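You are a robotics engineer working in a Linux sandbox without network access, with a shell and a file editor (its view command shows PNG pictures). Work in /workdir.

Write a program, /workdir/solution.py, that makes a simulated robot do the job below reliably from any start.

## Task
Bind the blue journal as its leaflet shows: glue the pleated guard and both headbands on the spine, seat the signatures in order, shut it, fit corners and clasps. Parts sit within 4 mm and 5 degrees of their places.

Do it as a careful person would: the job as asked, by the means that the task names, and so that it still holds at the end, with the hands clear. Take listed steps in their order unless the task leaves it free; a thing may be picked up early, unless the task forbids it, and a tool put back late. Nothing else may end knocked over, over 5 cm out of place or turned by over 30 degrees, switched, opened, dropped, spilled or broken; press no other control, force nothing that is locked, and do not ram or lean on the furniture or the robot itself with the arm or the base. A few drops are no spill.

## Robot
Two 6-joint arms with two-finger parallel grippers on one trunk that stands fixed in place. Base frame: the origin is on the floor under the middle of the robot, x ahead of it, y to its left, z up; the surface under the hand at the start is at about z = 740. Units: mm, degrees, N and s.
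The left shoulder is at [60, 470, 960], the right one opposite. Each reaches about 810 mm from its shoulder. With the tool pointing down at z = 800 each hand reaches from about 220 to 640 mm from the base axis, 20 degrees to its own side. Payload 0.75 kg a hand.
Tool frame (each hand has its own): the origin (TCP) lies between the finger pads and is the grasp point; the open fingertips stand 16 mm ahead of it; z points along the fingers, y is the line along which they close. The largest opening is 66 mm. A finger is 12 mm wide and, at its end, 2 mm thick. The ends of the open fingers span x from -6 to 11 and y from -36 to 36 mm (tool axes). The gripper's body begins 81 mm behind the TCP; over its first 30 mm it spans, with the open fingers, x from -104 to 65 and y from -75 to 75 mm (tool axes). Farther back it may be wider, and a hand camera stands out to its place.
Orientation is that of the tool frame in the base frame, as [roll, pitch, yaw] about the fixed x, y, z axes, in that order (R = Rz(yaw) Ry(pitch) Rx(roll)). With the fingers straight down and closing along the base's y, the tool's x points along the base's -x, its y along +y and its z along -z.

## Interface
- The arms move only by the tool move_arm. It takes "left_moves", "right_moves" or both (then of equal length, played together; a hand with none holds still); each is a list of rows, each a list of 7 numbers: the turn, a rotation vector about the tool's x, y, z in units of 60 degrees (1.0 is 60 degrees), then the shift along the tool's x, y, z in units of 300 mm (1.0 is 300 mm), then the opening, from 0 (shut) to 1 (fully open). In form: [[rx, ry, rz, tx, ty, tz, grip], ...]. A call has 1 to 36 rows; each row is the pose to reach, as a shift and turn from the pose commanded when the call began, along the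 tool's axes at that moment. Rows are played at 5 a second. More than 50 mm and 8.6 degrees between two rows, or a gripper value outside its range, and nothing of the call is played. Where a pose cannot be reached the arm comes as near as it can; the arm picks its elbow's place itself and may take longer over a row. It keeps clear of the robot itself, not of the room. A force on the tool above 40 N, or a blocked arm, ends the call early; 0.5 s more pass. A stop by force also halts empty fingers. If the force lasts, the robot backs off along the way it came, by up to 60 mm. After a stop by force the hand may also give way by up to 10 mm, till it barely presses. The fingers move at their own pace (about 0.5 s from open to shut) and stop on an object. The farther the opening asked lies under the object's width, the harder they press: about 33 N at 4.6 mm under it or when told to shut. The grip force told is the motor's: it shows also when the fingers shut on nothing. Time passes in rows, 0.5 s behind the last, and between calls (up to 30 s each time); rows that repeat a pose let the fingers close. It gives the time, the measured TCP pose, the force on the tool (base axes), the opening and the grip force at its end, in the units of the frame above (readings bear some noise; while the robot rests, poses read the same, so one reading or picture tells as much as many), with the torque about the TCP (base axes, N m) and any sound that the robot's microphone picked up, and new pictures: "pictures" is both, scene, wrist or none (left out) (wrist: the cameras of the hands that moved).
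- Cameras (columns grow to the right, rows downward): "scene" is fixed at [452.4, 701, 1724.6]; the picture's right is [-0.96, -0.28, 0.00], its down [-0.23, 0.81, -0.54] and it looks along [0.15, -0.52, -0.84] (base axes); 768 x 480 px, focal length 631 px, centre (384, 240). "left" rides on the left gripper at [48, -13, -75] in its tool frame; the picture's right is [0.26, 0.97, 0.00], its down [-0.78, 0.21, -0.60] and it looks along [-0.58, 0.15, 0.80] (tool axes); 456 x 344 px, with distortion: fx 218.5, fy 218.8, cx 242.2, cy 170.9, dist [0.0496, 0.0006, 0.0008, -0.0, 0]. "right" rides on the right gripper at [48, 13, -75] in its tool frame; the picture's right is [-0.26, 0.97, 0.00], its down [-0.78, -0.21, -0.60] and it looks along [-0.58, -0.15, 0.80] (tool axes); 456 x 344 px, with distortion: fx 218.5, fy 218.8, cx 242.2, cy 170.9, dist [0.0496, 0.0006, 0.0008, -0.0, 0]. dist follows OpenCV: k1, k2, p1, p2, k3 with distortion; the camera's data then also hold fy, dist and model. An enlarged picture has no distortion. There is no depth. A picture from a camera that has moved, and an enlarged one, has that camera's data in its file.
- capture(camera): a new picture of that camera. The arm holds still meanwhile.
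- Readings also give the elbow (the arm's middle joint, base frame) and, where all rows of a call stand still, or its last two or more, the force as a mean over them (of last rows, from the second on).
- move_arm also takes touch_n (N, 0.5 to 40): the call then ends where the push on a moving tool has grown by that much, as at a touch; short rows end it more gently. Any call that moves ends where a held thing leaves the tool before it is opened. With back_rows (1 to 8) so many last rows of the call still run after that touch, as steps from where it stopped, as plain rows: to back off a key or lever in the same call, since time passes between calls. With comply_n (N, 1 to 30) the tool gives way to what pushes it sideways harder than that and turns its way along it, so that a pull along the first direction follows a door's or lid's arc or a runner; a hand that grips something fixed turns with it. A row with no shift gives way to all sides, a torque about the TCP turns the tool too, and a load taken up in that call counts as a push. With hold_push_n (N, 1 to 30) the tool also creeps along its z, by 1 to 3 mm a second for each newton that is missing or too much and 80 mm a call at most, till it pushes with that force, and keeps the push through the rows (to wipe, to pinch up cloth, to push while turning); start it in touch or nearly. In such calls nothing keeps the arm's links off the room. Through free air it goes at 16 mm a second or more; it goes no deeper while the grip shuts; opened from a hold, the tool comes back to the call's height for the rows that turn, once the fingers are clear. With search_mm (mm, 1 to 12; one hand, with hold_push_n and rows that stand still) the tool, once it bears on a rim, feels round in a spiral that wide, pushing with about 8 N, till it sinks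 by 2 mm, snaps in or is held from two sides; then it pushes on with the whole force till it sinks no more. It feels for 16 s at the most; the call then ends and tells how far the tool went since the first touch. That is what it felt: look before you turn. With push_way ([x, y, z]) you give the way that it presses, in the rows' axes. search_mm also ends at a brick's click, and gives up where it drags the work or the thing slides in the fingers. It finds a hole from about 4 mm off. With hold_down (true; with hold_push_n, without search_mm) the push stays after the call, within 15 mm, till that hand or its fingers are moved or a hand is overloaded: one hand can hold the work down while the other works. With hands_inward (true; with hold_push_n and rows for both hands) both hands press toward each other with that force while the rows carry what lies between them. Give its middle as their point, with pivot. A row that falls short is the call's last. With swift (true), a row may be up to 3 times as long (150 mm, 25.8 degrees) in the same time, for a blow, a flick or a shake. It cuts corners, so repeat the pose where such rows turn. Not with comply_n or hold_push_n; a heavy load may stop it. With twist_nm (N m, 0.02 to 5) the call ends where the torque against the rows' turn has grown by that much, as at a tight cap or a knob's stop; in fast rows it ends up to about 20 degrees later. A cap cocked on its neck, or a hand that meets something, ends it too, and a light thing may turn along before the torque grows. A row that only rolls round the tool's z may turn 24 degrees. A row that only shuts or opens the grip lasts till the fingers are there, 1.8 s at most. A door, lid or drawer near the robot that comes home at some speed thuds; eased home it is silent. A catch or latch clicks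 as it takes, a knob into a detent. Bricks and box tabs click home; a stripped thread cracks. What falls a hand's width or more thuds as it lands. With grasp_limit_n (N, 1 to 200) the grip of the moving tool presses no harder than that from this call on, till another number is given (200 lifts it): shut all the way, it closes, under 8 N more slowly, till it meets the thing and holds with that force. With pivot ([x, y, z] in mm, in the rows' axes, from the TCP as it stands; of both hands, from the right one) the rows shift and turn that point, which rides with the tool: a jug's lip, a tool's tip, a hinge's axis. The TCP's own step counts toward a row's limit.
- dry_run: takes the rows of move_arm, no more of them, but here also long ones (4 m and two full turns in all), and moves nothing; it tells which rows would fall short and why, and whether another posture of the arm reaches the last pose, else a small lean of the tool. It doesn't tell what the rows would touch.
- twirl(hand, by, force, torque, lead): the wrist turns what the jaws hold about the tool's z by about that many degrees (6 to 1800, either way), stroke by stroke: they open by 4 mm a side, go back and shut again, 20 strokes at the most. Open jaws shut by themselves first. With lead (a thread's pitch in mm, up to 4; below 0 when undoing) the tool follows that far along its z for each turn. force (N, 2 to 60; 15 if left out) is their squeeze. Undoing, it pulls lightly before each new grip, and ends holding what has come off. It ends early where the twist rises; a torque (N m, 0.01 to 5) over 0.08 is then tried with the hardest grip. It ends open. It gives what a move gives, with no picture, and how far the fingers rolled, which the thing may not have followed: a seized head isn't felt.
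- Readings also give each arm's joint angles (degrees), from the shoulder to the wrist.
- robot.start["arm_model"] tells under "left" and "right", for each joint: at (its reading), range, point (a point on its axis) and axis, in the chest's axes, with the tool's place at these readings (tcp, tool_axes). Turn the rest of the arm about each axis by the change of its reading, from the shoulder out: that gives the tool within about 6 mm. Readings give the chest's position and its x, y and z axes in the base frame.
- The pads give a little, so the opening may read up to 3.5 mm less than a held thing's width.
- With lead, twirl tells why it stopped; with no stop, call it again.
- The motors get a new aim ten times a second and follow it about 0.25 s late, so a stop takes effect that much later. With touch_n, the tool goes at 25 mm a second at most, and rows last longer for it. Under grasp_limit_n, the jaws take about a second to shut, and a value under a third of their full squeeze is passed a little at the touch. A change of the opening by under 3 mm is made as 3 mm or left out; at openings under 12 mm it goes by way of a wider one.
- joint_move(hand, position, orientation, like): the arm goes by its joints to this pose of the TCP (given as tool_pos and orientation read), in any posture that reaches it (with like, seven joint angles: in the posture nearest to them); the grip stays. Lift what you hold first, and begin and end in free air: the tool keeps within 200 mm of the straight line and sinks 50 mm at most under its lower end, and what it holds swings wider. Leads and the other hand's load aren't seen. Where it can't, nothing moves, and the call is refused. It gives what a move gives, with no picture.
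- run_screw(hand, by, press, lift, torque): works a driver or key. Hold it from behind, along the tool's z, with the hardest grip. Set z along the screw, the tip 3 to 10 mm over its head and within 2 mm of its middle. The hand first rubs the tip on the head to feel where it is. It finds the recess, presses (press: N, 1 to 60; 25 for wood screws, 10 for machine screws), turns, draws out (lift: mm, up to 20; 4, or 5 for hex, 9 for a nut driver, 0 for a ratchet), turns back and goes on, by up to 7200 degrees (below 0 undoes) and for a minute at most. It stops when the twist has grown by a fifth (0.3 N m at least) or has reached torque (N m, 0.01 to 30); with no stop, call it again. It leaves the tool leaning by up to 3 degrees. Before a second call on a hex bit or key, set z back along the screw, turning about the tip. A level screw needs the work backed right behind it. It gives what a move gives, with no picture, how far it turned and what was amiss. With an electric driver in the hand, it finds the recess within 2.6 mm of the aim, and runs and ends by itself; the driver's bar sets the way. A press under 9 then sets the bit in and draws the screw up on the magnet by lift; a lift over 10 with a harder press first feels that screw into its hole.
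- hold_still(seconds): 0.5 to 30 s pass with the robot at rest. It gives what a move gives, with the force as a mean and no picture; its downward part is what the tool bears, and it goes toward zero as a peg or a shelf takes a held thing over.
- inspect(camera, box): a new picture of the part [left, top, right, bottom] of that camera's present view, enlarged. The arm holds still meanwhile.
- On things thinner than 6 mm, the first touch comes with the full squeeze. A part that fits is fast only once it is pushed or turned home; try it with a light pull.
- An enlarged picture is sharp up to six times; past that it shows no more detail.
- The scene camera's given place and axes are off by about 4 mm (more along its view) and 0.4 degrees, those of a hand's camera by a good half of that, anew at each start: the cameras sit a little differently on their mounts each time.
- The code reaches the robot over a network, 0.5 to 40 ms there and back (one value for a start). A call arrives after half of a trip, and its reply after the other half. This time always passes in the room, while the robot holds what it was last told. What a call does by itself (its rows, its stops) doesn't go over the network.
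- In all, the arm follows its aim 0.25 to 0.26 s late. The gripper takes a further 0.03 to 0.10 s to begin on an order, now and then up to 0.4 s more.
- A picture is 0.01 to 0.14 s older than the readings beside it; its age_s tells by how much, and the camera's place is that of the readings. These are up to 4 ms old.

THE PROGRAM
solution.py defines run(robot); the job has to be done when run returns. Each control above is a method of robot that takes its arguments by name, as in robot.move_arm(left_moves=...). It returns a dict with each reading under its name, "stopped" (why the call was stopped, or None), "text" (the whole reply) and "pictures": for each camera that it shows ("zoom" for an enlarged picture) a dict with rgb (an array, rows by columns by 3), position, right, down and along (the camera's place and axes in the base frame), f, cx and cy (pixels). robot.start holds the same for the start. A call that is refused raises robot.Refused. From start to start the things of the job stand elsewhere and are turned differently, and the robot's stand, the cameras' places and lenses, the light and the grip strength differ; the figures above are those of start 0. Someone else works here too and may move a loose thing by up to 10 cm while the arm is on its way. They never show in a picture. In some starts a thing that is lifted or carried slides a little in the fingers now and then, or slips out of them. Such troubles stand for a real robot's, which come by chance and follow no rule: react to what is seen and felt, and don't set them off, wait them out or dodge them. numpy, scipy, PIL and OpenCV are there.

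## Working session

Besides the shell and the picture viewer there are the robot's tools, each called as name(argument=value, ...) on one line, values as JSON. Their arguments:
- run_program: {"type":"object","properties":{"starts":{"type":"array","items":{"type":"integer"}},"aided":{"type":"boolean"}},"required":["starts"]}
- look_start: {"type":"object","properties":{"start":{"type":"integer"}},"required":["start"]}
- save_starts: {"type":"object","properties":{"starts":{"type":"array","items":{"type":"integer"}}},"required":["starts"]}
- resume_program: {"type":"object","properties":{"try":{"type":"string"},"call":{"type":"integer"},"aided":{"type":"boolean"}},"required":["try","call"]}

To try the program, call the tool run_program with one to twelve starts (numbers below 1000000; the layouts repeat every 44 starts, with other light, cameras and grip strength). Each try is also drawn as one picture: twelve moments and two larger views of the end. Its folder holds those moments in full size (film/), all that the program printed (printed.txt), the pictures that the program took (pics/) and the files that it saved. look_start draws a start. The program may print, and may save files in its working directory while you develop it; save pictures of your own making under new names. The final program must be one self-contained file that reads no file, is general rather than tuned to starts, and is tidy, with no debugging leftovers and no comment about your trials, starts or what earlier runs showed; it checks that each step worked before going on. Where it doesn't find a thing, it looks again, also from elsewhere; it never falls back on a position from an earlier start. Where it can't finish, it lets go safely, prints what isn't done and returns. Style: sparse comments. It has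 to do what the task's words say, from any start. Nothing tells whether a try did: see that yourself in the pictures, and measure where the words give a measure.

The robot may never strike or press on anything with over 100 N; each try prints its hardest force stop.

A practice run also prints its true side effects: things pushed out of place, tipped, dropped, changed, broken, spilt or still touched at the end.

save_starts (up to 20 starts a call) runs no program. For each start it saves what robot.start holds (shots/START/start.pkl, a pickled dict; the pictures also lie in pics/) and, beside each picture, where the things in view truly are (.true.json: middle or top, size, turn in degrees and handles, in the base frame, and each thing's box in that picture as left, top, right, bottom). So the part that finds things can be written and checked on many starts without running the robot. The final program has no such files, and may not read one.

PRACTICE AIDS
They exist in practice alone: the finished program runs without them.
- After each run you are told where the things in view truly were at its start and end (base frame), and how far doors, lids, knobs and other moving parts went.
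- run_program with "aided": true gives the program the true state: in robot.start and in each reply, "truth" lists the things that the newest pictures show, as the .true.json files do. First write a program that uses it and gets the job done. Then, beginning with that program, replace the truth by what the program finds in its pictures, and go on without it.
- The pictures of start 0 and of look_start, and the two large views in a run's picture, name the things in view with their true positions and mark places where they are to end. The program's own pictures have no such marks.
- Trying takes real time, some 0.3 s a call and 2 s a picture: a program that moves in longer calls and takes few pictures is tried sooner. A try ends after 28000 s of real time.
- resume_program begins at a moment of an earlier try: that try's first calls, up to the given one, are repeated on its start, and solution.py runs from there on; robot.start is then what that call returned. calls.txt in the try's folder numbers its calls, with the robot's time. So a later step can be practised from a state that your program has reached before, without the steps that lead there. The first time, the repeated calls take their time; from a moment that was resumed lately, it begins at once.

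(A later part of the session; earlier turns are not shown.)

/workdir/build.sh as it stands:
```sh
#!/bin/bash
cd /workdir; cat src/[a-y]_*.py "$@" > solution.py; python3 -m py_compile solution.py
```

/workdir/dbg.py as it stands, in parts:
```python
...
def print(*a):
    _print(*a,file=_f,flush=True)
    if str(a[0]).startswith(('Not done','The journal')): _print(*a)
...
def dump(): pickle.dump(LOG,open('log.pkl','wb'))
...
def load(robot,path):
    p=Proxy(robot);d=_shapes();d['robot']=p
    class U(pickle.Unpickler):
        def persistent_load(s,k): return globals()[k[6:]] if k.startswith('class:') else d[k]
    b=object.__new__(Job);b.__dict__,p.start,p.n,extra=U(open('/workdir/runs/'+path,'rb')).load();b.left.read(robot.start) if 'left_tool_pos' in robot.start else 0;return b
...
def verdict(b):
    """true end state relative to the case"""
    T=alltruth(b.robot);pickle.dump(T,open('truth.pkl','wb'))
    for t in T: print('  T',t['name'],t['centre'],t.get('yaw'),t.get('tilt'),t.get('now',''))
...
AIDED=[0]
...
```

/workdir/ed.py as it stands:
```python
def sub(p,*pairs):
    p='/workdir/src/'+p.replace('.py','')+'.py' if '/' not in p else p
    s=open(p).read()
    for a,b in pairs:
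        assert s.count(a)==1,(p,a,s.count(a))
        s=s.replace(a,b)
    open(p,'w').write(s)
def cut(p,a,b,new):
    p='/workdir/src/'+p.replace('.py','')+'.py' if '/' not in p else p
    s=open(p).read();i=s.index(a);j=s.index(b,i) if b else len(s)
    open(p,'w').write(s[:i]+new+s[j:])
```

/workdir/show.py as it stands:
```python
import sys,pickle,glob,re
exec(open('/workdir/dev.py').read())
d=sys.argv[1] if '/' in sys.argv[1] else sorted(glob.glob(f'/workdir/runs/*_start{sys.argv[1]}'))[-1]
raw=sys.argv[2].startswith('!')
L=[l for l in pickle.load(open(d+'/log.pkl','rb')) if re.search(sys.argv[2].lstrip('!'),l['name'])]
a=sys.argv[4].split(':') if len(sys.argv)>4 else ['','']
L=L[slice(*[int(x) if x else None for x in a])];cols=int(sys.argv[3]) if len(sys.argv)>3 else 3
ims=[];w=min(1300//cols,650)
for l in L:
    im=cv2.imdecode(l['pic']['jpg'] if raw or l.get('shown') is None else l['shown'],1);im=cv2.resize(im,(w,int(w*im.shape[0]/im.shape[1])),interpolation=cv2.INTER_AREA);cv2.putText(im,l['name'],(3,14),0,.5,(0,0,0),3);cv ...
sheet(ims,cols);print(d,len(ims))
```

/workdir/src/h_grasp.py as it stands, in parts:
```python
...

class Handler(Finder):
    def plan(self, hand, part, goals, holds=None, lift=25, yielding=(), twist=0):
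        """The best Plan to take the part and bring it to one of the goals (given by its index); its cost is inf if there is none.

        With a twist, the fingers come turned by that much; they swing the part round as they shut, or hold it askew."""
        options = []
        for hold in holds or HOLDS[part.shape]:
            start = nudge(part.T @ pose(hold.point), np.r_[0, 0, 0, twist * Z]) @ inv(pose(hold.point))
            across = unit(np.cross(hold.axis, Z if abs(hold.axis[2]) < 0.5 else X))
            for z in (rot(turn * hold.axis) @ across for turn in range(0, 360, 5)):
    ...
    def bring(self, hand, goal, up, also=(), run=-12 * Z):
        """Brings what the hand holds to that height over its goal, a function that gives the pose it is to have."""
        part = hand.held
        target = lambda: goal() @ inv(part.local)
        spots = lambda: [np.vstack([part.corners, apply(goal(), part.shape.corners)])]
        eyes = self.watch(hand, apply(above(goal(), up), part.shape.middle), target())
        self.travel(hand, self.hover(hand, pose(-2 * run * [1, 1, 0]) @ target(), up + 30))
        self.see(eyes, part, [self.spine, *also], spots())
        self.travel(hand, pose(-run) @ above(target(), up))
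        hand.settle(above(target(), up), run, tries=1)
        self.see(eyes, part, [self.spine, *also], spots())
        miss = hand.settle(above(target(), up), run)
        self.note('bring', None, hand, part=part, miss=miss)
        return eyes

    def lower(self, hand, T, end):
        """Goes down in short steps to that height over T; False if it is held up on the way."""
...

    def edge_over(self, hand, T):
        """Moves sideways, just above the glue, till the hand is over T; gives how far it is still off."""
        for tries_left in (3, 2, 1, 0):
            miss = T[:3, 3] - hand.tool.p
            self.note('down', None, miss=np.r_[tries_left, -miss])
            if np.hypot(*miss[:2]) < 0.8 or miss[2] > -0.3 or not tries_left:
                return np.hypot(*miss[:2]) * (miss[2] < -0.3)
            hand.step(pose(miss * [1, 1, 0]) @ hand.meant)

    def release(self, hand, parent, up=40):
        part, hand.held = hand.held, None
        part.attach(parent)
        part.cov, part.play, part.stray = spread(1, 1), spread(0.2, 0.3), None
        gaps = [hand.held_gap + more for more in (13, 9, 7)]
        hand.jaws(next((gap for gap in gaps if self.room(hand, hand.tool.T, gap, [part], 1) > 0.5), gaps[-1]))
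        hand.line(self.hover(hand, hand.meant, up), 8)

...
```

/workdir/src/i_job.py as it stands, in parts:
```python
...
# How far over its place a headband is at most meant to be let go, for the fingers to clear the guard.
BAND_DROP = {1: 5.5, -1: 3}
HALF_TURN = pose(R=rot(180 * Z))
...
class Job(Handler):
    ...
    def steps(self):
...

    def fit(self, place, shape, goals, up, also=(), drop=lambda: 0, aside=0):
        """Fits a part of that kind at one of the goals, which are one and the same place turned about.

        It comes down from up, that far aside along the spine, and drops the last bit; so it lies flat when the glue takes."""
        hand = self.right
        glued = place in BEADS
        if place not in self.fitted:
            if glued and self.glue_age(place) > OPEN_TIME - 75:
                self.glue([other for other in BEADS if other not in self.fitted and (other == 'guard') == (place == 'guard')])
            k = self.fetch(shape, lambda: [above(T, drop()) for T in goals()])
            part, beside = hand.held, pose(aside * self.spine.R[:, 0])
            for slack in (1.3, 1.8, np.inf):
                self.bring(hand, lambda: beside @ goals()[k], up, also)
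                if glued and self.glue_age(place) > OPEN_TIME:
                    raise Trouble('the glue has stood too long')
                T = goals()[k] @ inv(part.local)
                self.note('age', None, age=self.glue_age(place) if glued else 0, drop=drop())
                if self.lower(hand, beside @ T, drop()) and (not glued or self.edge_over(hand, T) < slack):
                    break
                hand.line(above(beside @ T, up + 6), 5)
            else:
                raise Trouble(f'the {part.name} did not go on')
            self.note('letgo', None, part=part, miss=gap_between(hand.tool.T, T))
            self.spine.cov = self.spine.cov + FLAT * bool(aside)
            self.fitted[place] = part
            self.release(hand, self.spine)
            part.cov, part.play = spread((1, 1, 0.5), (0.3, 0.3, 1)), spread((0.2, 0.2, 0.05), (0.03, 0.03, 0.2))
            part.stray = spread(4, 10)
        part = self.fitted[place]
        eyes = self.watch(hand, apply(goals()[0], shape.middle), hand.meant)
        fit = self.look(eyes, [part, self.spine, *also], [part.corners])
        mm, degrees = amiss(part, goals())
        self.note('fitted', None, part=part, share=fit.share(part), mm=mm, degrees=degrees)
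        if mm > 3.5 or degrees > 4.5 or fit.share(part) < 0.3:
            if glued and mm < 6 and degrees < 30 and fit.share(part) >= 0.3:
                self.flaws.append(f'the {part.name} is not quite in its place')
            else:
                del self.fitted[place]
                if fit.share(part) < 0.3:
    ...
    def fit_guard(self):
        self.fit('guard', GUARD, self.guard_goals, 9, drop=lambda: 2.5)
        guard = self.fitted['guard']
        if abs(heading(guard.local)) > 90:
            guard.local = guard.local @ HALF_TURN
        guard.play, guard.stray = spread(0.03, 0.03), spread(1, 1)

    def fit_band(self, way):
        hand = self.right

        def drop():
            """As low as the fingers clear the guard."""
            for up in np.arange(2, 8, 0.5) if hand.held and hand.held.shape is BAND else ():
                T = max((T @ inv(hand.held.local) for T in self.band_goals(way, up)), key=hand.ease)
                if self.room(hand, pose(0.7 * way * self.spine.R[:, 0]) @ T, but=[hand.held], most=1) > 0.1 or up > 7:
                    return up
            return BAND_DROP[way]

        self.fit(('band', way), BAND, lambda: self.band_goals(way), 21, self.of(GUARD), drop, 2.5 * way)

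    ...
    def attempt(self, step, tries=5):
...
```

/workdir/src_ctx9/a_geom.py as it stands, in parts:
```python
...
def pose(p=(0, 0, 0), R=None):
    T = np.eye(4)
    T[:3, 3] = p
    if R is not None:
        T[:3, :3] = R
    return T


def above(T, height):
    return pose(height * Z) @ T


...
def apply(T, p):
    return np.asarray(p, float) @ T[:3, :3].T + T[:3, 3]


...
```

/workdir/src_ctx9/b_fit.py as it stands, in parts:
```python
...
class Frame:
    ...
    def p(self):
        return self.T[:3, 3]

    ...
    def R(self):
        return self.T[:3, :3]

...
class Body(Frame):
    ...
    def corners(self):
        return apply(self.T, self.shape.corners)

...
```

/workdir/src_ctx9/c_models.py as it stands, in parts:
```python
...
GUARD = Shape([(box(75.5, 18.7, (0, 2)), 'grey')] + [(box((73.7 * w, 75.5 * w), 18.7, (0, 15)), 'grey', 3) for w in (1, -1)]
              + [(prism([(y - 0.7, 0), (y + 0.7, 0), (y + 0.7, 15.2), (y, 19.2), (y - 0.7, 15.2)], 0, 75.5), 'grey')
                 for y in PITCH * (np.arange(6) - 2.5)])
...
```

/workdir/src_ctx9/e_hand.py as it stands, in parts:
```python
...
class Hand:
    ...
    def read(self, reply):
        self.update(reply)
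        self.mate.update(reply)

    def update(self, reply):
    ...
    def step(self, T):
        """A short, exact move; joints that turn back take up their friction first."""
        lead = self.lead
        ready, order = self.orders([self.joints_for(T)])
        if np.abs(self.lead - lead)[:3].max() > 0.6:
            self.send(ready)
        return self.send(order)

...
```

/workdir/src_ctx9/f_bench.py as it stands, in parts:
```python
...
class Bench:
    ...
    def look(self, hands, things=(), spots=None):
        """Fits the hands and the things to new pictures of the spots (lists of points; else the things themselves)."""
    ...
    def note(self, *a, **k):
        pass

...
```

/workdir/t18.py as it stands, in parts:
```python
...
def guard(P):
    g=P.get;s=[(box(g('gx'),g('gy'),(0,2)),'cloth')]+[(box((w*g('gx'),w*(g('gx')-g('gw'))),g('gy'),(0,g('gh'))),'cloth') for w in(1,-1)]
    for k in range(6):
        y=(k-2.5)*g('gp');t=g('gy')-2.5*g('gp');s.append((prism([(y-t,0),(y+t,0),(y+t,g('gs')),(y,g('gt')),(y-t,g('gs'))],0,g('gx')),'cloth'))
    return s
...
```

run_program(starts=[75,55,64,48,72,61,45,49], aided=true)

```text
start 75: the program ran to its end; ended at 700 s after 593 calls; force stops 0; side effects: none; picture: runs/051_start75/film.png
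truly, at the start (base frame, mm): pleated guard middle [527.0, -120.0, 757.0], turned -88.0 degrees; striped headband middle [331.0, -331.0, 744.0], turned -50.0 degrees; red tabbed signature middle [492.0, 339.0, 800.0], turned -90.0 degrees; yellow tabbed signature middle [492.0, 263.0, 800.0], turned -90.0 degrees; green tabbed signature middle [492.0, 415.0, 800.0], turned -90.0 degrees; blue tabbed signature middle [492.0, 301.0, 800.0], turned -90.0 degrees; purple tabbed signature middle [492.0, 377.0, 800.0], turned -90.0 degrees; brass corner middle [442.0, -220.0, 776.0], turned -90.0 degrees; brass corner middle [373.0, -220.0, 776.0], turned 90.0 degrees; brass corner middle [442.0, -280.0, 776.0], turned -90.0 degrees; brass corner middle [373.0, -280.0, 776.0], turned 90.0 degrees; brass clasp middle [407.0, -135.0, 760.0], turned -86.0 degrees; brass clasp middle [357.0, -135.0, 760.0], turned -95.0 degrees; case front board middle [502.0, 144.0, 772.0], turned to -0.0 degrees (shut 90.0, open 0.0); blue journal case middle [502.0, 65.0, 772.0], turned -90.0 degrees; nozzle glue bottle middle [567.0, -270.0, 813.0], turned -90.0 degrees
truly, at the end (base frame, mm): pleated guard middle [500.0, 63.0, 785.0], turned -90.0 degrees; striped headband middle [582.0, 62.0, 782.0], turned 89.0 degrees; striped headband middle [420.0, 62.0, 782.0], turned -90.0 degrees; red tabbed signature middle [493.0, 338.0, 800.0], turned -90.0 degrees; yellow tabbed signature middle [493.0, 262.0, 800.0], turned -90.0 degrees; green tabbed signature middle [495.0, 412.0, 800.0], turned -90.0 degrees; blue tabbed signature middle [493.0, 300.0, 800.0], turned -90.0 degrees; purple tabbed signature middle [492.0, 373.0, 800.0], turned -90.0 degrees; brass corner middle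 [443.0, -221.0, 776.0], turned -90.0 degrees; brass corner middle [374.0, -221.0, 776.0], turned 90.0 degrees; brass corner middle [443.0, -281.0, 776.0], turned -90.0 degrees; brass corner middle [374.0, -281.0, 776.0], turned 90.0 degrees; brass clasp middle [408.0, -136.0, 760.0], turned -86.0 degrees; brass clasp middle [358.0, -136.0, 760.0], turned -95.0 degrees; nozzle glue bottle middle [569.0, -271.0, 813.0], turned -90.0 degrees; case front board middle [500.0, 142.0, 772.0], turned to -0.0 degrees (shut 90.0, open 0.0)
truly, parts that move: case front board turns from 90 (shut) to 0 (open) degrees: -0 at the start, -0 to -0 on the way, -0 at the end; case back board turns from 90 (shut) to 0 (open) degrees: -0 at the start, -0 to -0 on the way, -0 at the end
The journal is bound.

start 55: the program ran to its end; ended at 805 s after 630 calls; force stops 0; side effects: none; picture: runs/051_start55/film.png
truly, at the start (base frame, mm): pleated guard middle [577.0, -70.0, 757.0], turned -88.0 degrees; striped headband middle [693.0, -196.0, 744.0], turned 122.0 degrees; striped headband middle [564.0, -214.0, 756.0], turned 137.0 degrees; red tabbed signature middle [542.0, 389.0, 800.0], turned -90.0 degrees; yellow tabbed signature middle [542.0, 313.0, 800.0], turned -90.0 degrees; green tabbed signature middle [542.0, 465.0, 800.0], turned -90.0 degrees; blue tabbed signature middle [542.0, 351.0, 800.0], turned -90.0 degrees; purple tabbed signature middle [542.0, 427.0, 800.0], turned -90.0 degrees; brass corner middle [491.0, -170.0, 776.0], turned -90.0 degrees; brass corner middle [423.0, -170.0, 776.0], turned 90.0 degrees; brass corner middle [491.0, -230.0, 776.0], turned -90.0 degrees; brass corner middle [423.0, -230.0, 776.0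], turned 90.0 degrees; brass clasp middle [457.0, -85.0, 760.0], turned -86.0 degrees; brass clasp middle [407.0, -85.0, 760.0], turned -95.0 degrees; case back board middle [552.0, 36.0, 772.0], turned to -0.0 degrees (shut 90.0, open 0.0); nozzle glue bottle middle [617.0, -220.0, 813.0], turned -90.0 degrees
truly, at the end (base frame, mm): pleated guard middle [557.0, 116.0, 783.0], turned -89.0 degrees; striped headband middle [638.0, 116.0, 782.0], turned 91.0 degrees; striped headband middle [476.0, 113.0, 782.0], turned -89.0 degrees; red tabbed signature middle [543.0, 387.0, 800.0], turned -90.0 degrees; yellow tabbed signature middle [543.0, 311.0, 800.0], turned -90.0 degrees; green tabbed signature middle [544.0, 462.0, 800.0], turned -90.0 degrees; blue tabbed signature middle [543.0, 349.0, 800.0], turned -90.0 degrees; purple tabbed signature middle [543.0, 424.0, 800.0], turned -90.0 degrees; brass corner middle [492.0, -170.0, 776.0], turned -90.0 degrees; brass corner middle [424.0, -170.0, 776.0], turned 90.0 degrees; brass corner middle [493.0, -230.0, 776.0], turned -90.0 degrees; brass corner middle [424.0, -230.0, 776.0], turned 90.0 degrees; brass clasp middle [458.0, -85.0, 760.0], turned -86.0 degrees; brass clasp middle [408.0, -85.0, 760.0], turned -95.0 degrees; nozzle glue bottle middle [618.0, -220.0, 813.0], turned -88.0 degrees; case front board middle [554.0, 195.0, 772.0], turned to -0.0 degrees (shut 90.0, open 0.0)
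truly, parts that move: case back board turns from 90 (shut) to 0 (open) degrees: -0 at the start, -0 to -0 on the way, -0 at the end; case front board turns from 90 (shut) to 0 (open) degrees: -0 at the start, -0 to -0 on the way, -0 at the end
The journal is bound.

start 64: the program ran to its end; ended at 799 s after 607 calls; force stops 0; side effects: none; picture: runs/051_start64/film.png
truly, at the start (base frame, mm): pleated guard middle [527.0, -20.0, 757.0], turned -88.0 degrees; striped headband middle [493.0, -85.0, 756.0], turned -171.0 degrees; striped headband middle [642.0, -153.0, 744.0], turned 64.0 degrees; red tabbed signature middle [492.0, 439.0, 800.0], turned -90.0 degrees; yellow tabbed signature middle [492.0, 363.0, 800.0], turned -90.0 degrees; green tabbed signature middle [492.0, 515.0, 800.0], turned -90.0 degrees; blue tabbed signature middle [492.0, 401.0, 800.0], turned -90.0 degrees; purple tabbed signature middle [492.0, 477.0, 800.0], turned -90.0 degrees; brass corner middle [441.0, -120.0, 776.0], turned -90.0 degrees; brass corner middle [373.0, -120.0, 776.0], turned 90.0 degrees; brass corner middle [441.0, -180.0, 776.0], turned -90.0 degrees; brass corner middle [373.0, -180.0, 776.0], turned 90.0 degrees; brass clasp middle [407.0, -35.0, 760.0], turned -86.0 degrees; brass clasp middle [357.0, -35.0, 760.0], turned -95.0 degrees; nozzle glue bottle middle [567.0, -170.0, 813.0], turned -90.0 degrees; case back board middle [502.0, 86.0, 772.0], turned to -0.0 degrees (shut 90.0, open 0.0)
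truly, at the end (base frame, mm): pleated guard middle [504.0, 166.0, 783.0], turned -90.0 degrees; striped headband middle [423.0, 166.0, 782.0], turned -90.0 degrees; striped headband middle [584.0, 166.0, 782.0], turned -90.0 degrees; red tabbed signature middle [494.0, 438.0, 800.0], turned -90.0 degrees; yellow tabbed signature middle [494.0, 362.0, 800.0], turned -90.0 degrees; green tabbed signature middle [495.0, 516.0, 800.0], turned -90.0 degrees; blue tabbed signature middle [494.0, 400.0, 800.0], turned -90.0 degrees; purple tabbed signature middle [494.0, 475.0, 800.0], turned -90.0 degrees; brass corner middle [444.0, -119.0, 776.0], turned -90.0 degrees; brass corner middle [375.0, -119.0, 776.0], turned 90.0 degrees; brass corner middle [445.0, -179.0, 776.0], turned -90.0 degrees; brass corner middle [376.0, -179.0, 776.0], turned 90.0 degrees; brass clasp middle [410.0, -34.0, 760.0], turned -86.0 degrees; brass clasp middle [360.0, -34.0, 760.0], turned -95.0 degrees; nozzle glue bottle middle [570.0, -169.0, 813.0], turned -90.0 degrees; case front board middle [503.0, 245.0, 772.0], turned to -0.0 degrees (shut 90.0, open 0.0)
truly, parts that move: case back board turns from 90 (shut) to 0 (open) degrees: -0 at the start, -0 to -0 on the way, -0 at the end; case front board turns from 90 (shut) to 0 (open) degrees: -0 at the start, -0 to -0 on the way, -0 at the end
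The journal is bound.

start 48: the program ran to its end; ended at 721 s after 594 calls; force stops 0; side effects: none; picture: runs/051_start48/film.png
truly, at the start (base frame, mm): pleated guard middle [527.0, -70.0, 757.0], turned -88.0 degrees; striped headband middle [499.0, -185.0, 756.0], turned 135.0 degrees; striped headband middle [534.0, -141.0, 756.0], turned -148.0 degrees; red tabbed signature middle [492.0, 389.0, 800.0], turned -90.0 degrees; yellow tabbed signature middle [492.0, 313.0, 800.0], turned -90.0 degrees; green tabbed signature middle [492.0, 465.0, 800.0], turned -90.0 degrees; blue tabbed signature middle [492.0, 351.0, 800.0], turned -90.0 degrees; purple tabbed signature middle [492.0, 427.0, 800.0], turned -90.0 degrees; brass corner middle [441.0, -170.0, 776.0], turned -90.0 degrees; brass corner middle [373.0, -170.0, 776.0], turned 90.0 degrees; brass corner middle [373.0, -230.0, 776.0], turned 90.0 degrees; brass clasp middle [407.0, -85.0, 760.0], turned -86.0 degrees; brass clasp middle [345.0, -103.0, 756.0], turned -27.0 degrees; case back board middle [502.0, 36.0, 772.0], turned to -0.0 degrees (shut 90.0, open 0.0); case front board middle [502.0, 194.0, 772.0], turned to -0.0 degrees (shut 90.0, open 0.0); nozzle glue bottle middle [567.0, -220.0, 813.0], turned -90.0 degrees
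truly, at the end (base frame, mm): pleated guard middle [502.0, 112.0, 783.0], turned -90.0 degrees; striped headband middle [421.0, 111.0, 782.0], turned 90.0 degrees; striped headband middle [584.0, 113.0, 782.0], turned -90.0 degrees; red tabbed signature middle [492.0, 386.0, 800.0], turned -90.0 degrees; yellow tabbed signature middle [492.0, 310.0, 800.0], turned -90.0 degrees; green tabbed signature middle [493.0, 459.0, 800.0], turned -90.0 degrees; blue tabbed signature middle [492.0, 348.0, 800.0], turned -90.0 degrees; purple tabbed signature middle [492.0, 421.0, 800.0], turned -90.0 degrees; brass corner middle [443.0, -173.0, 776.0], turned -90.0 degrees; brass corner middle [374.0, -173.0, 776.0], turned 90.0 degrees; brass corner middle [443.0, -233.0, 776.0], turned -90.0 degrees; brass corner middle [374.0, -233.0, 776.0], turned 90.0 degrees; brass clasp middle [408.0, -88.0, 760.0], turned -86.0 degrees; brass clasp middle [474.0, -239.0, 760.0], turned 60.0 degrees; nozzle glue bottle middle [569.0, -223.0, 813.0], turned -90.0 degrees; case front board middle [502.0, 190.0, 772.0], turned to -0.0 degrees (shut 90.0, open 0.0)
truly, parts that move: case back board turns from 90 (shut) to 0 (open) degrees: -0 at the start, -0 to -0 on the way, -0 at the end; case front board turns from 90 (shut) to 0 (open) degrees: -0 at the start, -0 to -0 on the way, -0 at the end
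The journal is bound.

start 72: the program ran to its end; ended at 780 s after 631 calls; force stops 0; side effects: none; picture: runs/051_start72/film.png
truly, at the start (base frame, mm): pleated guard middle [680.0, -150.0, 756.0], turned 175.0 degrees; striped headband middle [433.0, -365.0, 756.0], turned 38.0 degrees; striped headband middle [700.0, -281.0, 748.0], turned -92.0 degrees; red tabbed signature middle [542.0, 289.0, 800.0], turned -90.0 degrees; yellow tabbed signature middle [542.0, 213.0, 800.0], turned -90.0 degrees; green tabbed signature middle [542.0, 365.0, 800.0], turned -90.0 degrees; blue tabbed signature middle [542.0, 251.0, 800.0], turned -90.0 degrees; purple tabbed signature middle [542.0, 327.0, 800.0], turned -90.0 degrees; brass corner middle [491.0, -270.0, 776.0], turned -90.0 degrees; brass corner middle [423.0, -270.0, 776.0], turned 90.0 degrees; brass corner middle [491.0, -330.0, 776.0], turned -90.0 degrees; brass corner middle [423.0, -330.0, 776.0], turned 90.0 degrees; brass clasp middle [466.0, -188.0, 760.0], turned 104.0 degrees; brass clasp middle [407.0, -185.0, 760.0], turned -95.0 degrees; case front board middle [552.0, 94.0, 772.0], turned to -0.0 degrees (shut 90.0, open 0.0); blue journal case middle [552.0, 15.0, 772.0], turned -90.0 degrees
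truly, at the end (base frame, mm): pleated guard middle [552.0, 13.0, 783.0], turned -90.0 degrees; striped headband middle [471.0, 12.0, 783.0], turned -90.0 degrees; striped headband middle [633.0, 13.0, 783.0], turned -90.0 degrees; red tabbed signature middle [541.0, 287.0, 800.0], turned -90.0 degrees; yellow tabbed signature middle [542.0, 212.0, 800.0], turned -90.0 degrees; green tabbed signature middle [542.0, 363.0, 800.0], turned -90.0 degrees; blue tabbed signature middle [542.0, 250.0, 800.0], turned -90.0 degrees; purple tabbed signature middle [541.0, 322.0, 800.0], turned -90.0 degrees; brass corner middle [493.0, -273.0, 776.0], turned -90.0 degrees; brass corner middle [424.0, -273.0, 776.0], turned 90.0 degrees; brass corner middle [494.0, -333.0, 776.0], turned -90.0 degrees; brass corner middle [425.0, -333.0, 776.0], turned 90.0 degrees; brass clasp middle [468.0, -191.0, 760.0], turned 105.0 degrees; brass clasp middle [409.0, -188.0, 760.0], turned -95.0 degrees; case front board middle [552.0, 93.0, 772.0], turned to -0.0 degrees (shut 90.0, open 0.0); black collar middle [645.0, -565.0, 746.0], turned -90.0 degrees
truly, parts that move: case front board turns from 90 (shut) to 0 (open) degrees: -0 at the start, -0 to -0 on the way, -0 at the end; case back board turns from 90 (shut) to 0 (open) degrees: -0 at the start, -0 to -0 on the way, -0 at the end
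The journal is bound.

start 61: the program ran to its end; ended at 710 s after 597 calls; force stops 0; side effects: none; picture: runs/051_start61/film.png
truly, at the start (base frame, mm): pleated guard middle [362.0, -33.0, 757.0], turned 166.0 degrees; striped headband middle [344.0, -301.0, 756.0], turned -161.0 degrees; striped headband middle [627.0, -236.0, 755.0], turned 180.0 degrees; red tabbed signature middle [492.0, 289.0, 800.0], turned -90.0 degrees; yellow tabbed signature middle [492.0, 213.0, 800.0], turned -90.0 degrees; green tabbed signature middle [492.0, 365.0, 800.0], turned -90.0 degrees; blue tabbed signature middle [492.0, 251.0, 800.0], turned -90.0 degrees; purple tabbed signature middle [492.0, 327.0, 800.0], turned -90.0 degrees; brass corner middle [441.0, -270.0, 776.0], turned -90.0 degrees; brass corner middle [373.0, -270.0, 776.0], turned 90.0 degrees; brass corner middle [441.0, -330.0, 776.0], turned -90.0 degrees; brass corner middle [373.0, -330.0, 776.0], turned 90.0 degrees; brass clasp middle [530.0, -178.0, 760.0], turned 164.0 degrees; brass clasp middle [357.0, -185.0, 760.0], turned -95.0 degrees; case back board middle [502.0, -64.0, 772.0], turned to -0.0 degrees (shut 90.0, open 0.0); blue journal case middle [502.0, 15.0, 772.0], turned -90.0 degrees
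truly, at the end (base frame, mm): pleated guard middle [504.0, 14.0, 783.0], turned -90.0 degrees; striped headband middle [421.0, 14.0, 782.0], turned -90.0 degrees; striped headband middle [584.0, 15.0, 782.0], turned -90.0 degrees; red tabbed signature middle [491.0, 288.0, 800.0], turned -90.0 degrees; yellow tabbed signature middle [491.0, 212.0, 800.0], turned -90.0 degrees; green tabbed signature middle [494.0, 365.0, 801.0], turned -90.0 degrees; blue tabbed signature middle [491.0, 250.0, 800.0], turned -90.0 degrees; purple tabbed signature middle [491.0, 324.0, 800.0], turned -90.0 degrees; brass corner middle [442.0, -271.0, 776.0], turned -90.0 degrees; brass corner middle [373.0, -271.0, 776.0], turned 90.0 degrees; brass corner middle [442.0, -331.0, 776.0], turned -90.0 degrees; brass corner middle [373.0, -331.0, 776.0], turned 90.0 degrees; brass clasp middle [530.0, -179.0, 760.0], turned 165.0 degrees; brass clasp middle [357.0, -186.0, 760.0], turned -95.0 degrees; case front board middle [502.0, 93.0, 772.0], turned to -0.0 degrees (shut 90.0, open 0.0); nozzle glue bottle middle [568.0, -321.0, 813.0], turned -90.0 degrees
truly, parts that move: case back board turns from 90 (shut) to 0 (open) degrees: -0 at the start, -0 to -0 on the way, -0 at the end; case front board turns from 90 (shut) to 0 (open) degrees: -0 at the start, -0 to -0 on the way, -0 at the end
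The journal is bound.

start 45: the program ran to its end; ended at 706 s after 593 calls; force stops 0; side effects: none; picture: runs/051_start45/film.png
truly, at the start (base frame, mm): pleated guard middle [527.0, -120.0, 757.0], turned -88.0 degrees; striped headband middle [472.0, -336.0, 753.0], turned 83.0 degrees; striped headband middle [511.0, -335.0, 753.0], turned -99.0 degrees; red tabbed signature middle [492.0, 339.0, 800.0], turned -90.0 degrees; yellow tabbed signature middle [492.0, 263.0, 800.0], turned -90.0 degrees; green tabbed signature middle [492.0, 415.0, 800.0], turned -90.0 degrees; blue tabbed signature middle [492.0, 301.0, 800.0], turned -90.0 degrees; purple tabbed signature middle [492.0, 377.0, 800.0], turned -90.0 degrees; brass corner middle [441.0, -220.0, 776.0], turned -90.0 degrees; brass corner middle [373.0, -220.0, 776.0], turned 90.0 degrees; brass corner middle [441.0, -280.0, 776.0], turned -90.0 degrees; brass corner middle [373.0, -280.0, 776.0], turned 90.0 degrees; brass clasp middle [407.0, -135.0, 760.0], turned -86.0 degrees; brass clasp middle [357.0, -135.0, 760.0], turned -95.0 degrees; case back board middle [502.0, -14.0, 772.0], turned to -0.0 degrees (shut 90.0, open 0.0); nozzle glue bottle middle [567.0, -270.0, 813.0], turned -90.0 degrees
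truly, at the end (base frame, mm): pleated guard middle [503.0, 64.0, 783.0], turned -90.0 degrees; striped headband middle [583.0, 65.0, 782.0], turned -91.0 degrees; striped headband middle [421.0, 64.0, 782.0], turned 91.0 degrees; red tabbed signature middle [491.0, 338.0, 800.0], turned -90.0 degrees; yellow tabbed signature middle [491.0, 264.0, 800.0], turned -90.0 degrees; green tabbed signature middle [492.0, 416.0, 800.0], turned -90.0 degrees; blue tabbed signature middle [491.0, 302.0, 800.0], turned -90.0 degrees; purple tabbed signature middle [491.0, 373.0, 800.0], turned -90.0 degrees; brass corner middle [442.0, -221.0, 776.0], turned -90.0 degrees; brass corner middle [373.0, -221.0, 776.0], turned 90.0 degrees; brass corner middle [442.0, -281.0, 776.0], turned -90.0 degrees; brass corner middle [373.0, -281.0, 776.0], turned 90.0 degrees; brass clasp middle [407.0, -136.0, 760.0], turned -86.0 degrees; brass clasp middle [357.0, -136.0, 760.0], turned -95.0 degrees; nozzle glue bottle middle [568.0, -270.0, 813.0], turned -95.0 degrees; case front board middle [501.0, 143.0, 772.0], turned to -0.0 degrees (shut 90.0, open 0.0)
truly, parts that move: case back board turns from 90 (shut) to 0 (open) degrees: -0 at the start, -0 to -0 on the way, -0 at the end; case front board turns from 90 (shut) to 0 (open) degrees: -0 at the start, -0 to -0 on the way, -0 at the end
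The journal is bound.

start 49: the program ran to its end; ended at 811 s after 620 calls; force stops 0; side effects: none; picture: runs/051_start49/film.png
truly, at the start (base frame, mm): pleated guard middle [294.0, 178.0, 757.0], turned -1.0 degrees; striped headband middle [445.0, -225.0, 756.0], turned 6.0 degrees; striped headband middle [571.0, -193.0, 756.0], turned 67.0 degrees; red tabbed signature middle [442.0, 389.0, 800.0], turned -90.0 degrees; yellow tabbed signature middle [442.0, 313.0, 800.0], turned -90.0 degrees; green tabbed signature middle [442.0, 465.0, 800.0], turned -90.0 degrees; blue tabbed signature middle [442.0, 351.0, 800.0], turned -90.0 degrees; purple tabbed signature middle [442.0, 427.0, 800.0], turned -90.0 degrees; brass corner middle [391.0, -170.0, 776.0], turned -90.0 degrees; brass corner middle [323.0, -170.0, 776.0], turned 90.0 degrees; brass corner middle [391.0, -230.0, 776.0], turned -90.0 degrees; brass corner middle [323.0, -230.0, 776.0], turned 90.0 degrees; brass clasp middle [357.0, -85.0, 760.0], turned -86.0 degrees; brass clasp middle [307.0, -85.0, 760.0], turned -95.0 degrees; case back board middle [452.0, 36.0, 772.0], turned to -0.0 degrees (shut 90.0, open 0.0); nozzle glue bottle middle [517.0, -220.0, 813.0], turned -90.0 degrees
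truly, at the end (base frame, mm): pleated guard middle [454.0, 113.0, 783.0], turned -90.0 degrees; striped headband middle [534.0, 113.0, 782.0], turned 90.0 degrees; striped headband middle [373.0, 112.0, 782.0], turned -90.0 degrees; red tabbed signature middle [443.0, 387.0, 800.0], turned -90.0 degrees; yellow tabbed signature middle [443.0, 311.0, 800.0], turned -90.0 degrees; green tabbed signature middle [444.0, 460.0, 800.0], turned -90.0 degrees; blue tabbed signature middle [443.0, 349.0, 800.0], turned -90.0 degrees; purple tabbed signature middle [443.0, 422.0, 800.0], turned -90.0 degrees; brass corner middle [392.0, -172.0, 776.0], turned -90.0 degrees; brass corner middle [323.0, -172.0, 776.0], turned 90.0 degrees; brass corner middle [324.0, -232.0, 776.0], turned 90.0 degrees; brass clasp middle [358.0, -87.0, 760.0], turned -86.0 degrees; brass clasp middle [308.0, -87.0, 760.0], turned -95.0 degrees; nozzle glue bottle middle [518.0, -222.0, 813.0], turned -90.0 degrees; case front board middle [452.0, 192.0, 772.0], turned to -0.0 degrees (shut 90.0, open 0.0); blue journal case middle [452.0, 113.0, 772.0], turned -90.0 degrees
truly, parts that move: case back board turns from 90 (shut) to 0 (open) degrees: -0 at the start, -0 to -0 on the way, -0 at the end; case front board turns from 90 (shut) to 0 (open) degrees: -0 at the start, -0 to -0 on the way, -0 at the end
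The journal is bound.
```

```bash
cd /workdir; python3 t70.py 051 | sed 's/| S.*//'; for s in 75 55 64 48 72 61 45 49; do echo "--- $s"; ./lg $s 'age|down|letgo|fitted|Trouble' 400 '^== 3' | grep -vE '^  down (-[0-9]+|37):' | sed -E 's/ est=.*true=\[[^]]*\]/ /; s/  down.* ([^ ]+ [^ ]+)$/\1/; s/what=//; s/share=[0-9.]+//; s/age age=([0-9]+)[.0-9]*/age \1/; s/miss=\[([^ ]+ [^ ]+ [^ ]+)[^]]*\]/\1/' | tr '\n' ' ' | sed 's/ age/\n age/g' | tr -s ' ' | cut -c1-250; echo; done
```

```text
051_start45 G 2.0,.0 z9 B(out) 0.5,1.0 -1.5,0.0 cov -0.0 
051_start48 G .0,1.0 z9 B(out) -0.5,0.0 0.5,2.0 cov -0.0 
051_start49 G 2.0,.0 z9 B(out) 0.5,0.0 -2.5,-1.0 cov -0.0 
051_start55 G 1.5,-.0 z9 B(out) 1.0,-1.7 -2.0,-1.4 cov -0.0 
051_start61 G 2.0,.0 z9 B(out) -0.5,0.0 0.5,1.0 cov -0.0 
051_start64 G 1.0,.0 z9 B(out) -1.5,0.0 -0.5,0.0 cov -0.0 
051_start72 G .0,-1.0 z9 B(out) -0.5,-2.0 -0.5,-1.0 cov -0.0 
051_start75 G .0,.0 z11 B(out) 0.5,-1.0 -1.5,-1.0 cov -0.0 
--- 75
 
 age 104 drop=2.50 5:0.2,-0.8,-0.5 2:-0.9,-1.1,-1.4 1:0.8,0.8,0.6 0:0.1,-0.2,0.6 letgo 0.1 -0.2 0.6 guard y-90T0 fitted mm=0.37 degrees=0.42 guard y-90T0 82:0.2,-0.7,0.0 95:-0.5,0.2,-0.8 
 age 112 drop=5 8:-0.5,0.4,0.3 5:-0.7,0.4,1.1 1:0.7,-2.7,3.9 0:-1.5,0.3,7.8 
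 age 135 drop=5 8:0.3,-0.5,-0.7 5:0.2,-0.4,-0.6 1:0.2,-0.8,2.8 0:-0.5,-0.9,3.1 letgo -0.5 -0.9 3.1 headband y89T1 fitted mm=3.39 degrees=0.79 headband y90T0 
 age 154 drop=2 5:-0.1,0.4,0.4 2:0.3,1.4,0.4 2:-0.2,-1.3,0.6 1:0,-0.4,1.6 letgo 0 -0.4 1.6 headband y-90T1 fitted mm=1.44 degrees=0.33 headband y-90T0 

--- 55
 
 age 126 drop=2.50 5:-0.1,-0.4,-0.4 2:0,-0.3,0.0 down 3:0,-0.3,2.6 letgo 0 -0.3 2.6 guard y-89T0 fitted mm=0.33 degrees=0.57 guard y-89T0 82:-0.1,-0.6,-1.0 95:-0.5,0.5,-0.2 
 age 130 drop=2 5:0.2,0,0.0 2:0.0,-0.1,-0.2 3:2.5,0,1.8 2:0.8,-0.9,-0.2 letgo 0.8 -0.9 -0.2 headband y91T0 fitted mm=2.37 degrees=0.80 headband y91T0 
 age 143 drop=7.50 10:-0.8,0,-0.9 8:-0.7,-0.3,-0.6 1:0.9,0.8,7.7 0:-0.1,-0.6,8.2 letgo -0.1 -0.6 8.2 headband y-89T1 fitted mm=1.25 degrees=2.27 headband y-89T0 

--- 64
 
 age 140 drop=2.50 5:-0.1,0.2,-0.2 2:-0.6,-0.5,-1.1 down 3:-0.5,-0.5,1.4 letgo -0.5 -0.5 1.4 guard y-90T0 fitted mm=0.49 degrees=0.43 guard y-90T0 82:-0.7,-0.5,-0.7 95:-0.6,0.3,0.2 
 age 131 drop=2 5:-0.2,0.1,0.2 2:-0.8,-0.8,-0.9 1:-0.5,-0.9,1.3 0:-0.4,-0.8,0.8 letgo -0.4 -0.8 0.8 headband y-90T0 fitted mm=1.16 degrees=0.50 headband y-90T0 
 age 153 drop=2 5:0.2,-0.4,0 2:0.1,-0.2,-0.3 3:-2.4,-0.2,1.7 2:-0.4,0.4,2.0 letgo -0.4 0.4 2.0 headband y-90T0 fitted mm=0.83 degrees=0.44 headband y-90T0 

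--- 48
 
 age 131 drop=2.50 5:-0.6,-1.0,-2.3 2:-0.1,0.7,-0.6 down 3:-0.1,0.7,2.0 letgo -0.1 0.7 2.0 guard y-90T1 fitted mm=1.29 degrees=0.56 guard y-90T0 82:0.6,-0.7,0 95:0.0,0.1,0.1 
 age 113 drop=2 5:0,1.9,3.4 2:0.1,1.5,3.1 1:0.2,-1.5,1.4 0:0.1,0.5,2.8 letgo 0.1 0.5 2.8 headband y-90T0 fitted mm=2.19 degrees=0.51 headband y-90T0 
 age 138 drop=2 5:-0.1,0.3,0.3 2:0.0,0.6,-0.1 2:1.0,-0.9,1.6 1:-0.3,-0.2,1.7 letgo -0.3 -0.2 1.7 headband y90T0 fitted mm=1.22 degrees=0.75 headband y90T0 

--- 72
 
 age 112 drop=2.50 5:-0.5,0.1,-0.5 2:0.9,0.8,0.6 3:0.9,0.8,3.1 2:0.2,0.3,2.0 letgo 0.2 0.3 2.0 guard y-90T0 fitted mm=0.38 degrees=0.38 guard y-90T0 82:-0.4,-0.9,-0.9 95:-0.5,-1.4,0.2 
 age 121 drop=2 5:0.2,0.7,1.9 2:0,0.7,1.4 1:1.3,-1.3,0.9 0:0.2,-1.6,1.1 
 age 144 drop=2 5:-0.5,-1.5,-1.4 2:-0.9,-2.0,-1.6 3:1.6,-2.0,0.4 2:0.5,0.3,0.4 letgo 0.5 0.3 0.4 headband y-91T0 fitted mm=1.29 degrees=0.77 headband y-91T0 
 age 164 drop=2 5:-0.8,0.1,-1.0 2:-1.1,-0.6,-0.5 1:1.2,-0.3,0.8 0:1.1,-0.3,0.8 letgo 1.1 -0.3 0.8 headband y-91T0 fitted mm=1.57 degrees=0.35 headband y-91T0 

--- 61
 
 age 135 drop=2.50 5:0.1,-0.3,-0.4 2:0.6,-0.3,0.2 down 3:0.6,-0.3,2.7 letgo 0.6 -0.3 2.7 guard y-91T0 fitted mm=0.51 degrees=0.52 guard y-91T0 82:-0.2,-0.2,-0.8 95:0.5,-0.4,0.3 
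 age 123 drop=2.50 5:0.5,-0.3,0 2:0.2,-0.7,0.3 2:1.1,-1.0,2.3 1:0.2,0.2,3.4 letgo 0.2 0.2 3.4 headband y-91T0 fitted mm=1.54 degrees=2.16 headband y-91T0 
 age 141 drop=7.50 10:0.6,0.3,0.5 8:0.5,0.3,0.1 1:-1.4,0.2,7.2 0:-0.1,0.8,7.7 letgo -0.1 0.8 7.7 headband y-90T0 fitted mm=2.43 degrees=1.03 headband y-90T0 

--- 45
 
 age 115 drop=2.50 5:-0.5,-1.9,-1.5 2:0.6,0.1,-1.2 down 3:0.6,0.1,1.4 letgo 0.6 0.1 1.4 guard y-89T0 fitted mm=0.42 degrees=0.66 guard y-90T0 82:-0.7,0.3,-0.1 95:0.3,-0.4,0.1 
 age 122 drop=2 5:-0.2,-1.4,-3.2 2:0.6,-0.5,-0.1 2:1.2,0.6,2.8 1:-0.2,0.7,2.4 letgo -0.2 0.7 2.4 headband y-90T0 fitted mm=0.31 degrees=0.81 headband y-90T0 
 age 142 drop=2 5:0.4,-0.6,-0.8 2:0.6,0.0,0.2 2:-1.9,0,1.5 1:-0.6,0.4,1.1 letgo -0.6 0.4 1.1 headband y91T0 fitted mm=0.83 degrees=0.89 headband y91T0 

--- 49
 
 age 131 drop=2.50 5:-0.3,-0.7,-0.5 2:0.4,0.4,0.3 down 3:0.4,0.4,2.9 letgo 0.4 0.4 2.9 guard y-90T1 fitted mm=1.44 degrees=0.45 guard y-90T0 82:-0.4,-1.1,-0.4 95:0.2,-0.5,-0.3 
 age 124 drop=3 6:0.2,-0.3,0.0 3:0.0,-0.4,-0.6 2:1.7,1.3,2.0 1:0.0,-0.2,2.8 letgo 0 -0.2 2.8 headband y90T1 fitted mm=1.15 degrees=0.47 headband y90T0 
 age 144 drop=2 5:0.1,-0.8,-0.4 2:0.5,-1.5,-1.7 1:-1.1,1.5,2.2 0:-0.1,-0.1,2.4 letgo -0.1 -0.1 2.4 headband y-91T0 fitted mm=0.99 degrees=0.50 headband y-91T0 
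```

```bash
cd /workdir && n=$(./lg 49 'look|fitted' 200 '^== 3' '^== 4' | grep -B1 'fitted' | head -1 | sed -E 's/ *look([0-9]+).*/\1/'); echo $n; python3 show.py 49 "^($((n-2))|$n):" 2; cat fitp.py | head -30
```

```text
99
/workdir/runs/051_start49 2
exec(open('/workdir/dev.py').read())
def views_of(path,rx):
    import re
    out=[];fr={}
    for l in pickle.load(open(path,'rb')):
        if re.search(rx,l['name']):
            k=l['cam'].round(3).tobytes()
            if k not in fr: fr[k]=Frame(l['tool'] if l['tool'] is not None else l['cam'])
            v=View(l['pic'],Frame(l['cam'],fr[k]));v.name=l['name'];v.tool=fr[k]
            v.fingers=[Body('finger',s,fr[k].T@pose(w*l['gap']/2*Y),fr[k]) for s,w in zip(FINGERS,(1,-1))] if l['tool'] is not None else []
            out.append(v)
    return out
def fitp(builders,P,sig,bodies,views,priors,world=(),widths=(5,3,2,1.5,1.2,1.0),step=.5):
    """builders: {kind:fn(P)->solids}; bodies: list of (Body,kind); priors {frame:cov}"""
    names=list(sig);P0=dict(P);frames=list(priors);T0=[f.local.copy() for f in frames];n=len(names)
    for width in widths:
        sh={k:Shape(b(P),step) for k,b in builders.items()};dP={}
        for k,b in builders.items():
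            c=sh[k].corners;dP[k]=np.stack([(np.vstack([s[0] for s in b({**P,m:P[m]+.01})])-c)/.01 for m in names],-1)
        for b,k in bodies: b.shape=sh[k]
        kind={id(b):k for b,k in bodies};B=[b for b,k in bodies]
        H=np.zeros((n+6*len(frames),)*2);g=np.zeros(len(H))
        for i,m in enumerate(names): H[i,i]=sig[m]**-2;g[i]=H[i,i]*(P0[m]-P[m])
        for i,f in enumerate(frames):
            s=slice(n+6*i,n+6*i+6);H[s,s]=np.linalg.inv(priors[f]+1e-8*np.eye(6));g[s]=H[s,s]@gap_between(T0[i] if f.parent is None else f.parent.T@T0[i],f.T)
        got=tot=0
        for v in views:
            wd=width*max(1,v.f/500)
            for e in outline([v],B+list(world),B+list(world)+v.fingers):
                e.measure(int(2.5*wd+3));off,tr=e.match(wd);p=e.points();Jp=np.zeros((e.n,n))
```

View /workdir/v/m.png

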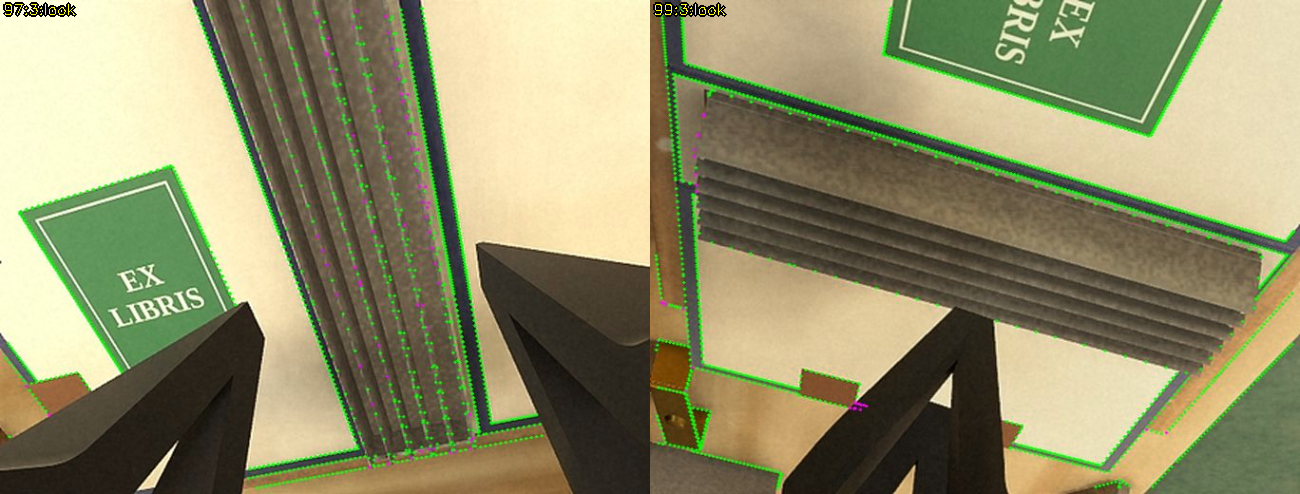

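```bash
cd /workdir && cat > e10.py <<'EOF'
from ed import *
cut('h_grasp', "    def edge_over(self", "    def release(self", '''    def edge_over(self, hand, T, push):
        """Moves sideways, just above the glue, till the hand is over T or beyond it along push; gives how far it is still off."""
        for tries_left in (2, 1, 0):
            miss = (T[:3, 3] - hand.tool.p) * [1, 1, 0]
            miss -= push * min(miss @ push, 0)
            touching = hand.tool.p[2] < T[2, 3] + 1
            self.note('down', None, miss=np.r_[tries_left, hand.tool.p - T[:3, 3]])
            if np.linalg.norm(miss) < 0.8 or not tries_left or (touching and np.linalg.norm(miss) < 2):
                return np.linalg.norm(miss) * (not touching)
            hand.step(above(pose(miss) @ hand.meant, 2 * touching))

''')
sub('h_grasp', ("""        spots = lambda: [np.vstack([part.corners, apply(goal(), part.shape.corners)])]
""", """        spots = lambda: close_ups(part.shape, [part.T, goal()])
"""), ("""class Handler(Finder):
""", """def close_ups(shape, poses):
    \"\"\"Lists of points to be seen together: a part at those poses, and each end of the guard.\"\"\"
    points, x = np.vstack([apply(T, shape.corners) for T in poses]), np.tile(shape.corners[:, 0], len(poses))
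    return [points] + [points[way * x > 70] for way in (1, -1) if shape is GUARD]


class Handler(Finder):
"""))
sub('i_job', ("""                if self.lower(hand, beside @ T, drop()) and (not glued or self.edge_over(hand, T) < slack):
""", """                if self.lower(hand, beside @ T, drop()) and (not glued or self.edge_over(hand, pose(push) @ T, push) < slack):
"""), ("""            part, beside = hand.held, pose(aside * self.spine.R[:, 0])
""", """            part, push = hand.held, -end * self.spine.R[:, 0]
            beside = pose(-2.5 * push)
"""), ("drop=lambda: 0, aside=0):", "drop=lambda: 0, end=0):"),
("""        It comes down from up, that far aside along the spine, and drops the last bit; so it lies flat when the glue takes.\"\"\"""",
 """        It is lowered from up and drops the last bit, so that it lies flat when the glue takes. At an end of the spine it
        comes down beside the guard and is then pushed against it.\"\"\""""),
("FLAT * bool(aside)", "FLAT * abs(end)"), ("drop, 2.5 * way)", "drop, way)"), ("np.arange(2, 8, 0.5)", "np.arange(3.5, 8, 0.5)"),
("9, drop=lambda: 2.5)", "10, drop=lambda: 3.5)"), ("{1: 5.5, -1: 3}", "{1: 5.5, -1: 3.5}"),
("fit = self.look(eyes, [part, self.spine, *also], [part.corners])", "fit = self.look(eyes, [part, self.spine, *also], close_ups(shape, [part.T]))"))
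EOF
python3 e10.py; cat > x.py <<'EOF'
FIRST[0]=14;LAST[0]=19
def spy(b,tag):
    T={}
    for c in('left','right'):
        if len(T)<2: T.update({t['name'][5]:t['now'] for t in b.robot.r.capture(camera=c)['truth'] if 'now' in t})
    print('  SPY',tag,round(b.left.reply['clock']),T.get('f'),T.get('b'))
def wrap(name):
    f=getattr(Job,name)
    def g(b,*a,**k):
        r=f(b,*a,**k);spy(b,name);return r
    setattr(Job,name,g)
for n in('bring','lower','release'): wrap(n)
def run(robot):
    b=load(robot,'047_start72/ck_14_952.pkl');AIDED[0]=1
    try:
        spy(b,'start')
        for _ in range(4): b.left.read(b.robot.hold_still(seconds=30))
        spy(b,'waited')
        for n,s in b.steps(): b.attempt(s)
        for _ in range(4): b.left.read(b.robot.hold_still(seconds=30))
        spy(b,'waited');verdict(b)
    finally: dump()
EOF
./build.sh dbg.py x.py
```

```text
(no output)
```

resume_program(try="047_start72", call=952, aided=true)

```text
start 72: the program ran to its end; ended at 1841 s after 398 calls; force stops 0; side effects: none; picture: runs/052_start72/film.png
truly, at the start (base frame, mm): pleated guard middle [680.0, -150.0, 756.0], turned 175.0 degrees; striped headband middle [433.0, -365.0, 756.0], turned 38.0 degrees; striped headband middle [700.0, -281.0, 748.0], turned -92.0 degrees; red tabbed signature middle [542.0, 289.0, 800.0], turned -90.0 degrees; yellow tabbed signature middle [542.0, 213.0, 800.0], turned -90.0 degrees; green tabbed signature middle [542.0, 365.0, 800.0], turned -90.0 degrees; blue tabbed signature middle [542.0, 251.0, 800.0], turned -90.0 degrees; purple tabbed signature middle [542.0, 327.0, 800.0], turned -90.0 degrees; brass corner middle [491.0, -270.0, 776.0], turned -90.0 degrees; brass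 corner middle [423.0, -270.0, 776.0], turned 90.0 degrees; brass corner middle [491.0, -330.0, 776.0], turned -90.0 degrees; brass corner middle [423.0, -330.0, 776.0], turned 90.0 degrees; brass clasp middle [466.0, -188.0, 760.0], turned 104.0 degrees; brass clasp middle [407.0, -185.0, 760.0], turned -95.0 degrees; case front board middle [552.0, 94.0, 772.0], turned to -0.0 degrees (shut 90.0, open 0.0); blue journal case middle [552.0, 15.0, 772.0], turned -90.0 degrees
truly, at the end (base frame, mm): pleated guard middle [438.0, -55.0, 784.0], turned -90.0 degrees; striped headband middle [519.0, -54.0, 782.0], turned -90.0 degrees; red tabbed signature middle [438.0, -44.0, 830.0], turned -90.0 degrees; yellow tabbed signature middle [437.0, -51.0, 830.0], turned -90.0 degrees; green tabbed signature middle [437.0, -58.0, 830.0], turned -90.0 degrees; blue tabbed signature middle [437.0, -65.0, 830.0], turned -90.0 degrees; purple tabbed signature middle [438.0, -72.0, 830.0], turned -90.0 degrees; brass corner middle [362.0, -29.0, 874.0], turned 90.0 degrees; brass corner middle [512.0, -29.0, 874.0], turned -90.0 degrees; brass corner middle [512.0, -78.0, 874.0], turned -90.0 degrees; brass corner middle [361.0, -79.0, 874.0], turned 90.0 degrees; brass clasp middle [469.0, -54.0, 879.0], turned -89.0 degrees; brass clasp middle [405.0, -54.0, 879.0], turned 90.0 degrees; case back board middle [437.0, -79.0, 830.0], turned to 90.5 degrees (shut 90.0, open 0.0); case front board middle [437.0, -29.0, 830.0], turned to 89.7 degrees (shut 90.0, open 0.0); blue journal case middle [437.0, -55.0, 772.0], turned -90.0 degrees
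truly, parts that move: case front board turns from 90 (shut) to 0 (open) degrees: -0 at the start, -0 to 90.2 on the way, 89.7 at the end; case back board turns from 90 (shut) to 0 (open) degrees: -0 at the start, -0 to 91.1 on the way, 90.5 at the end
```

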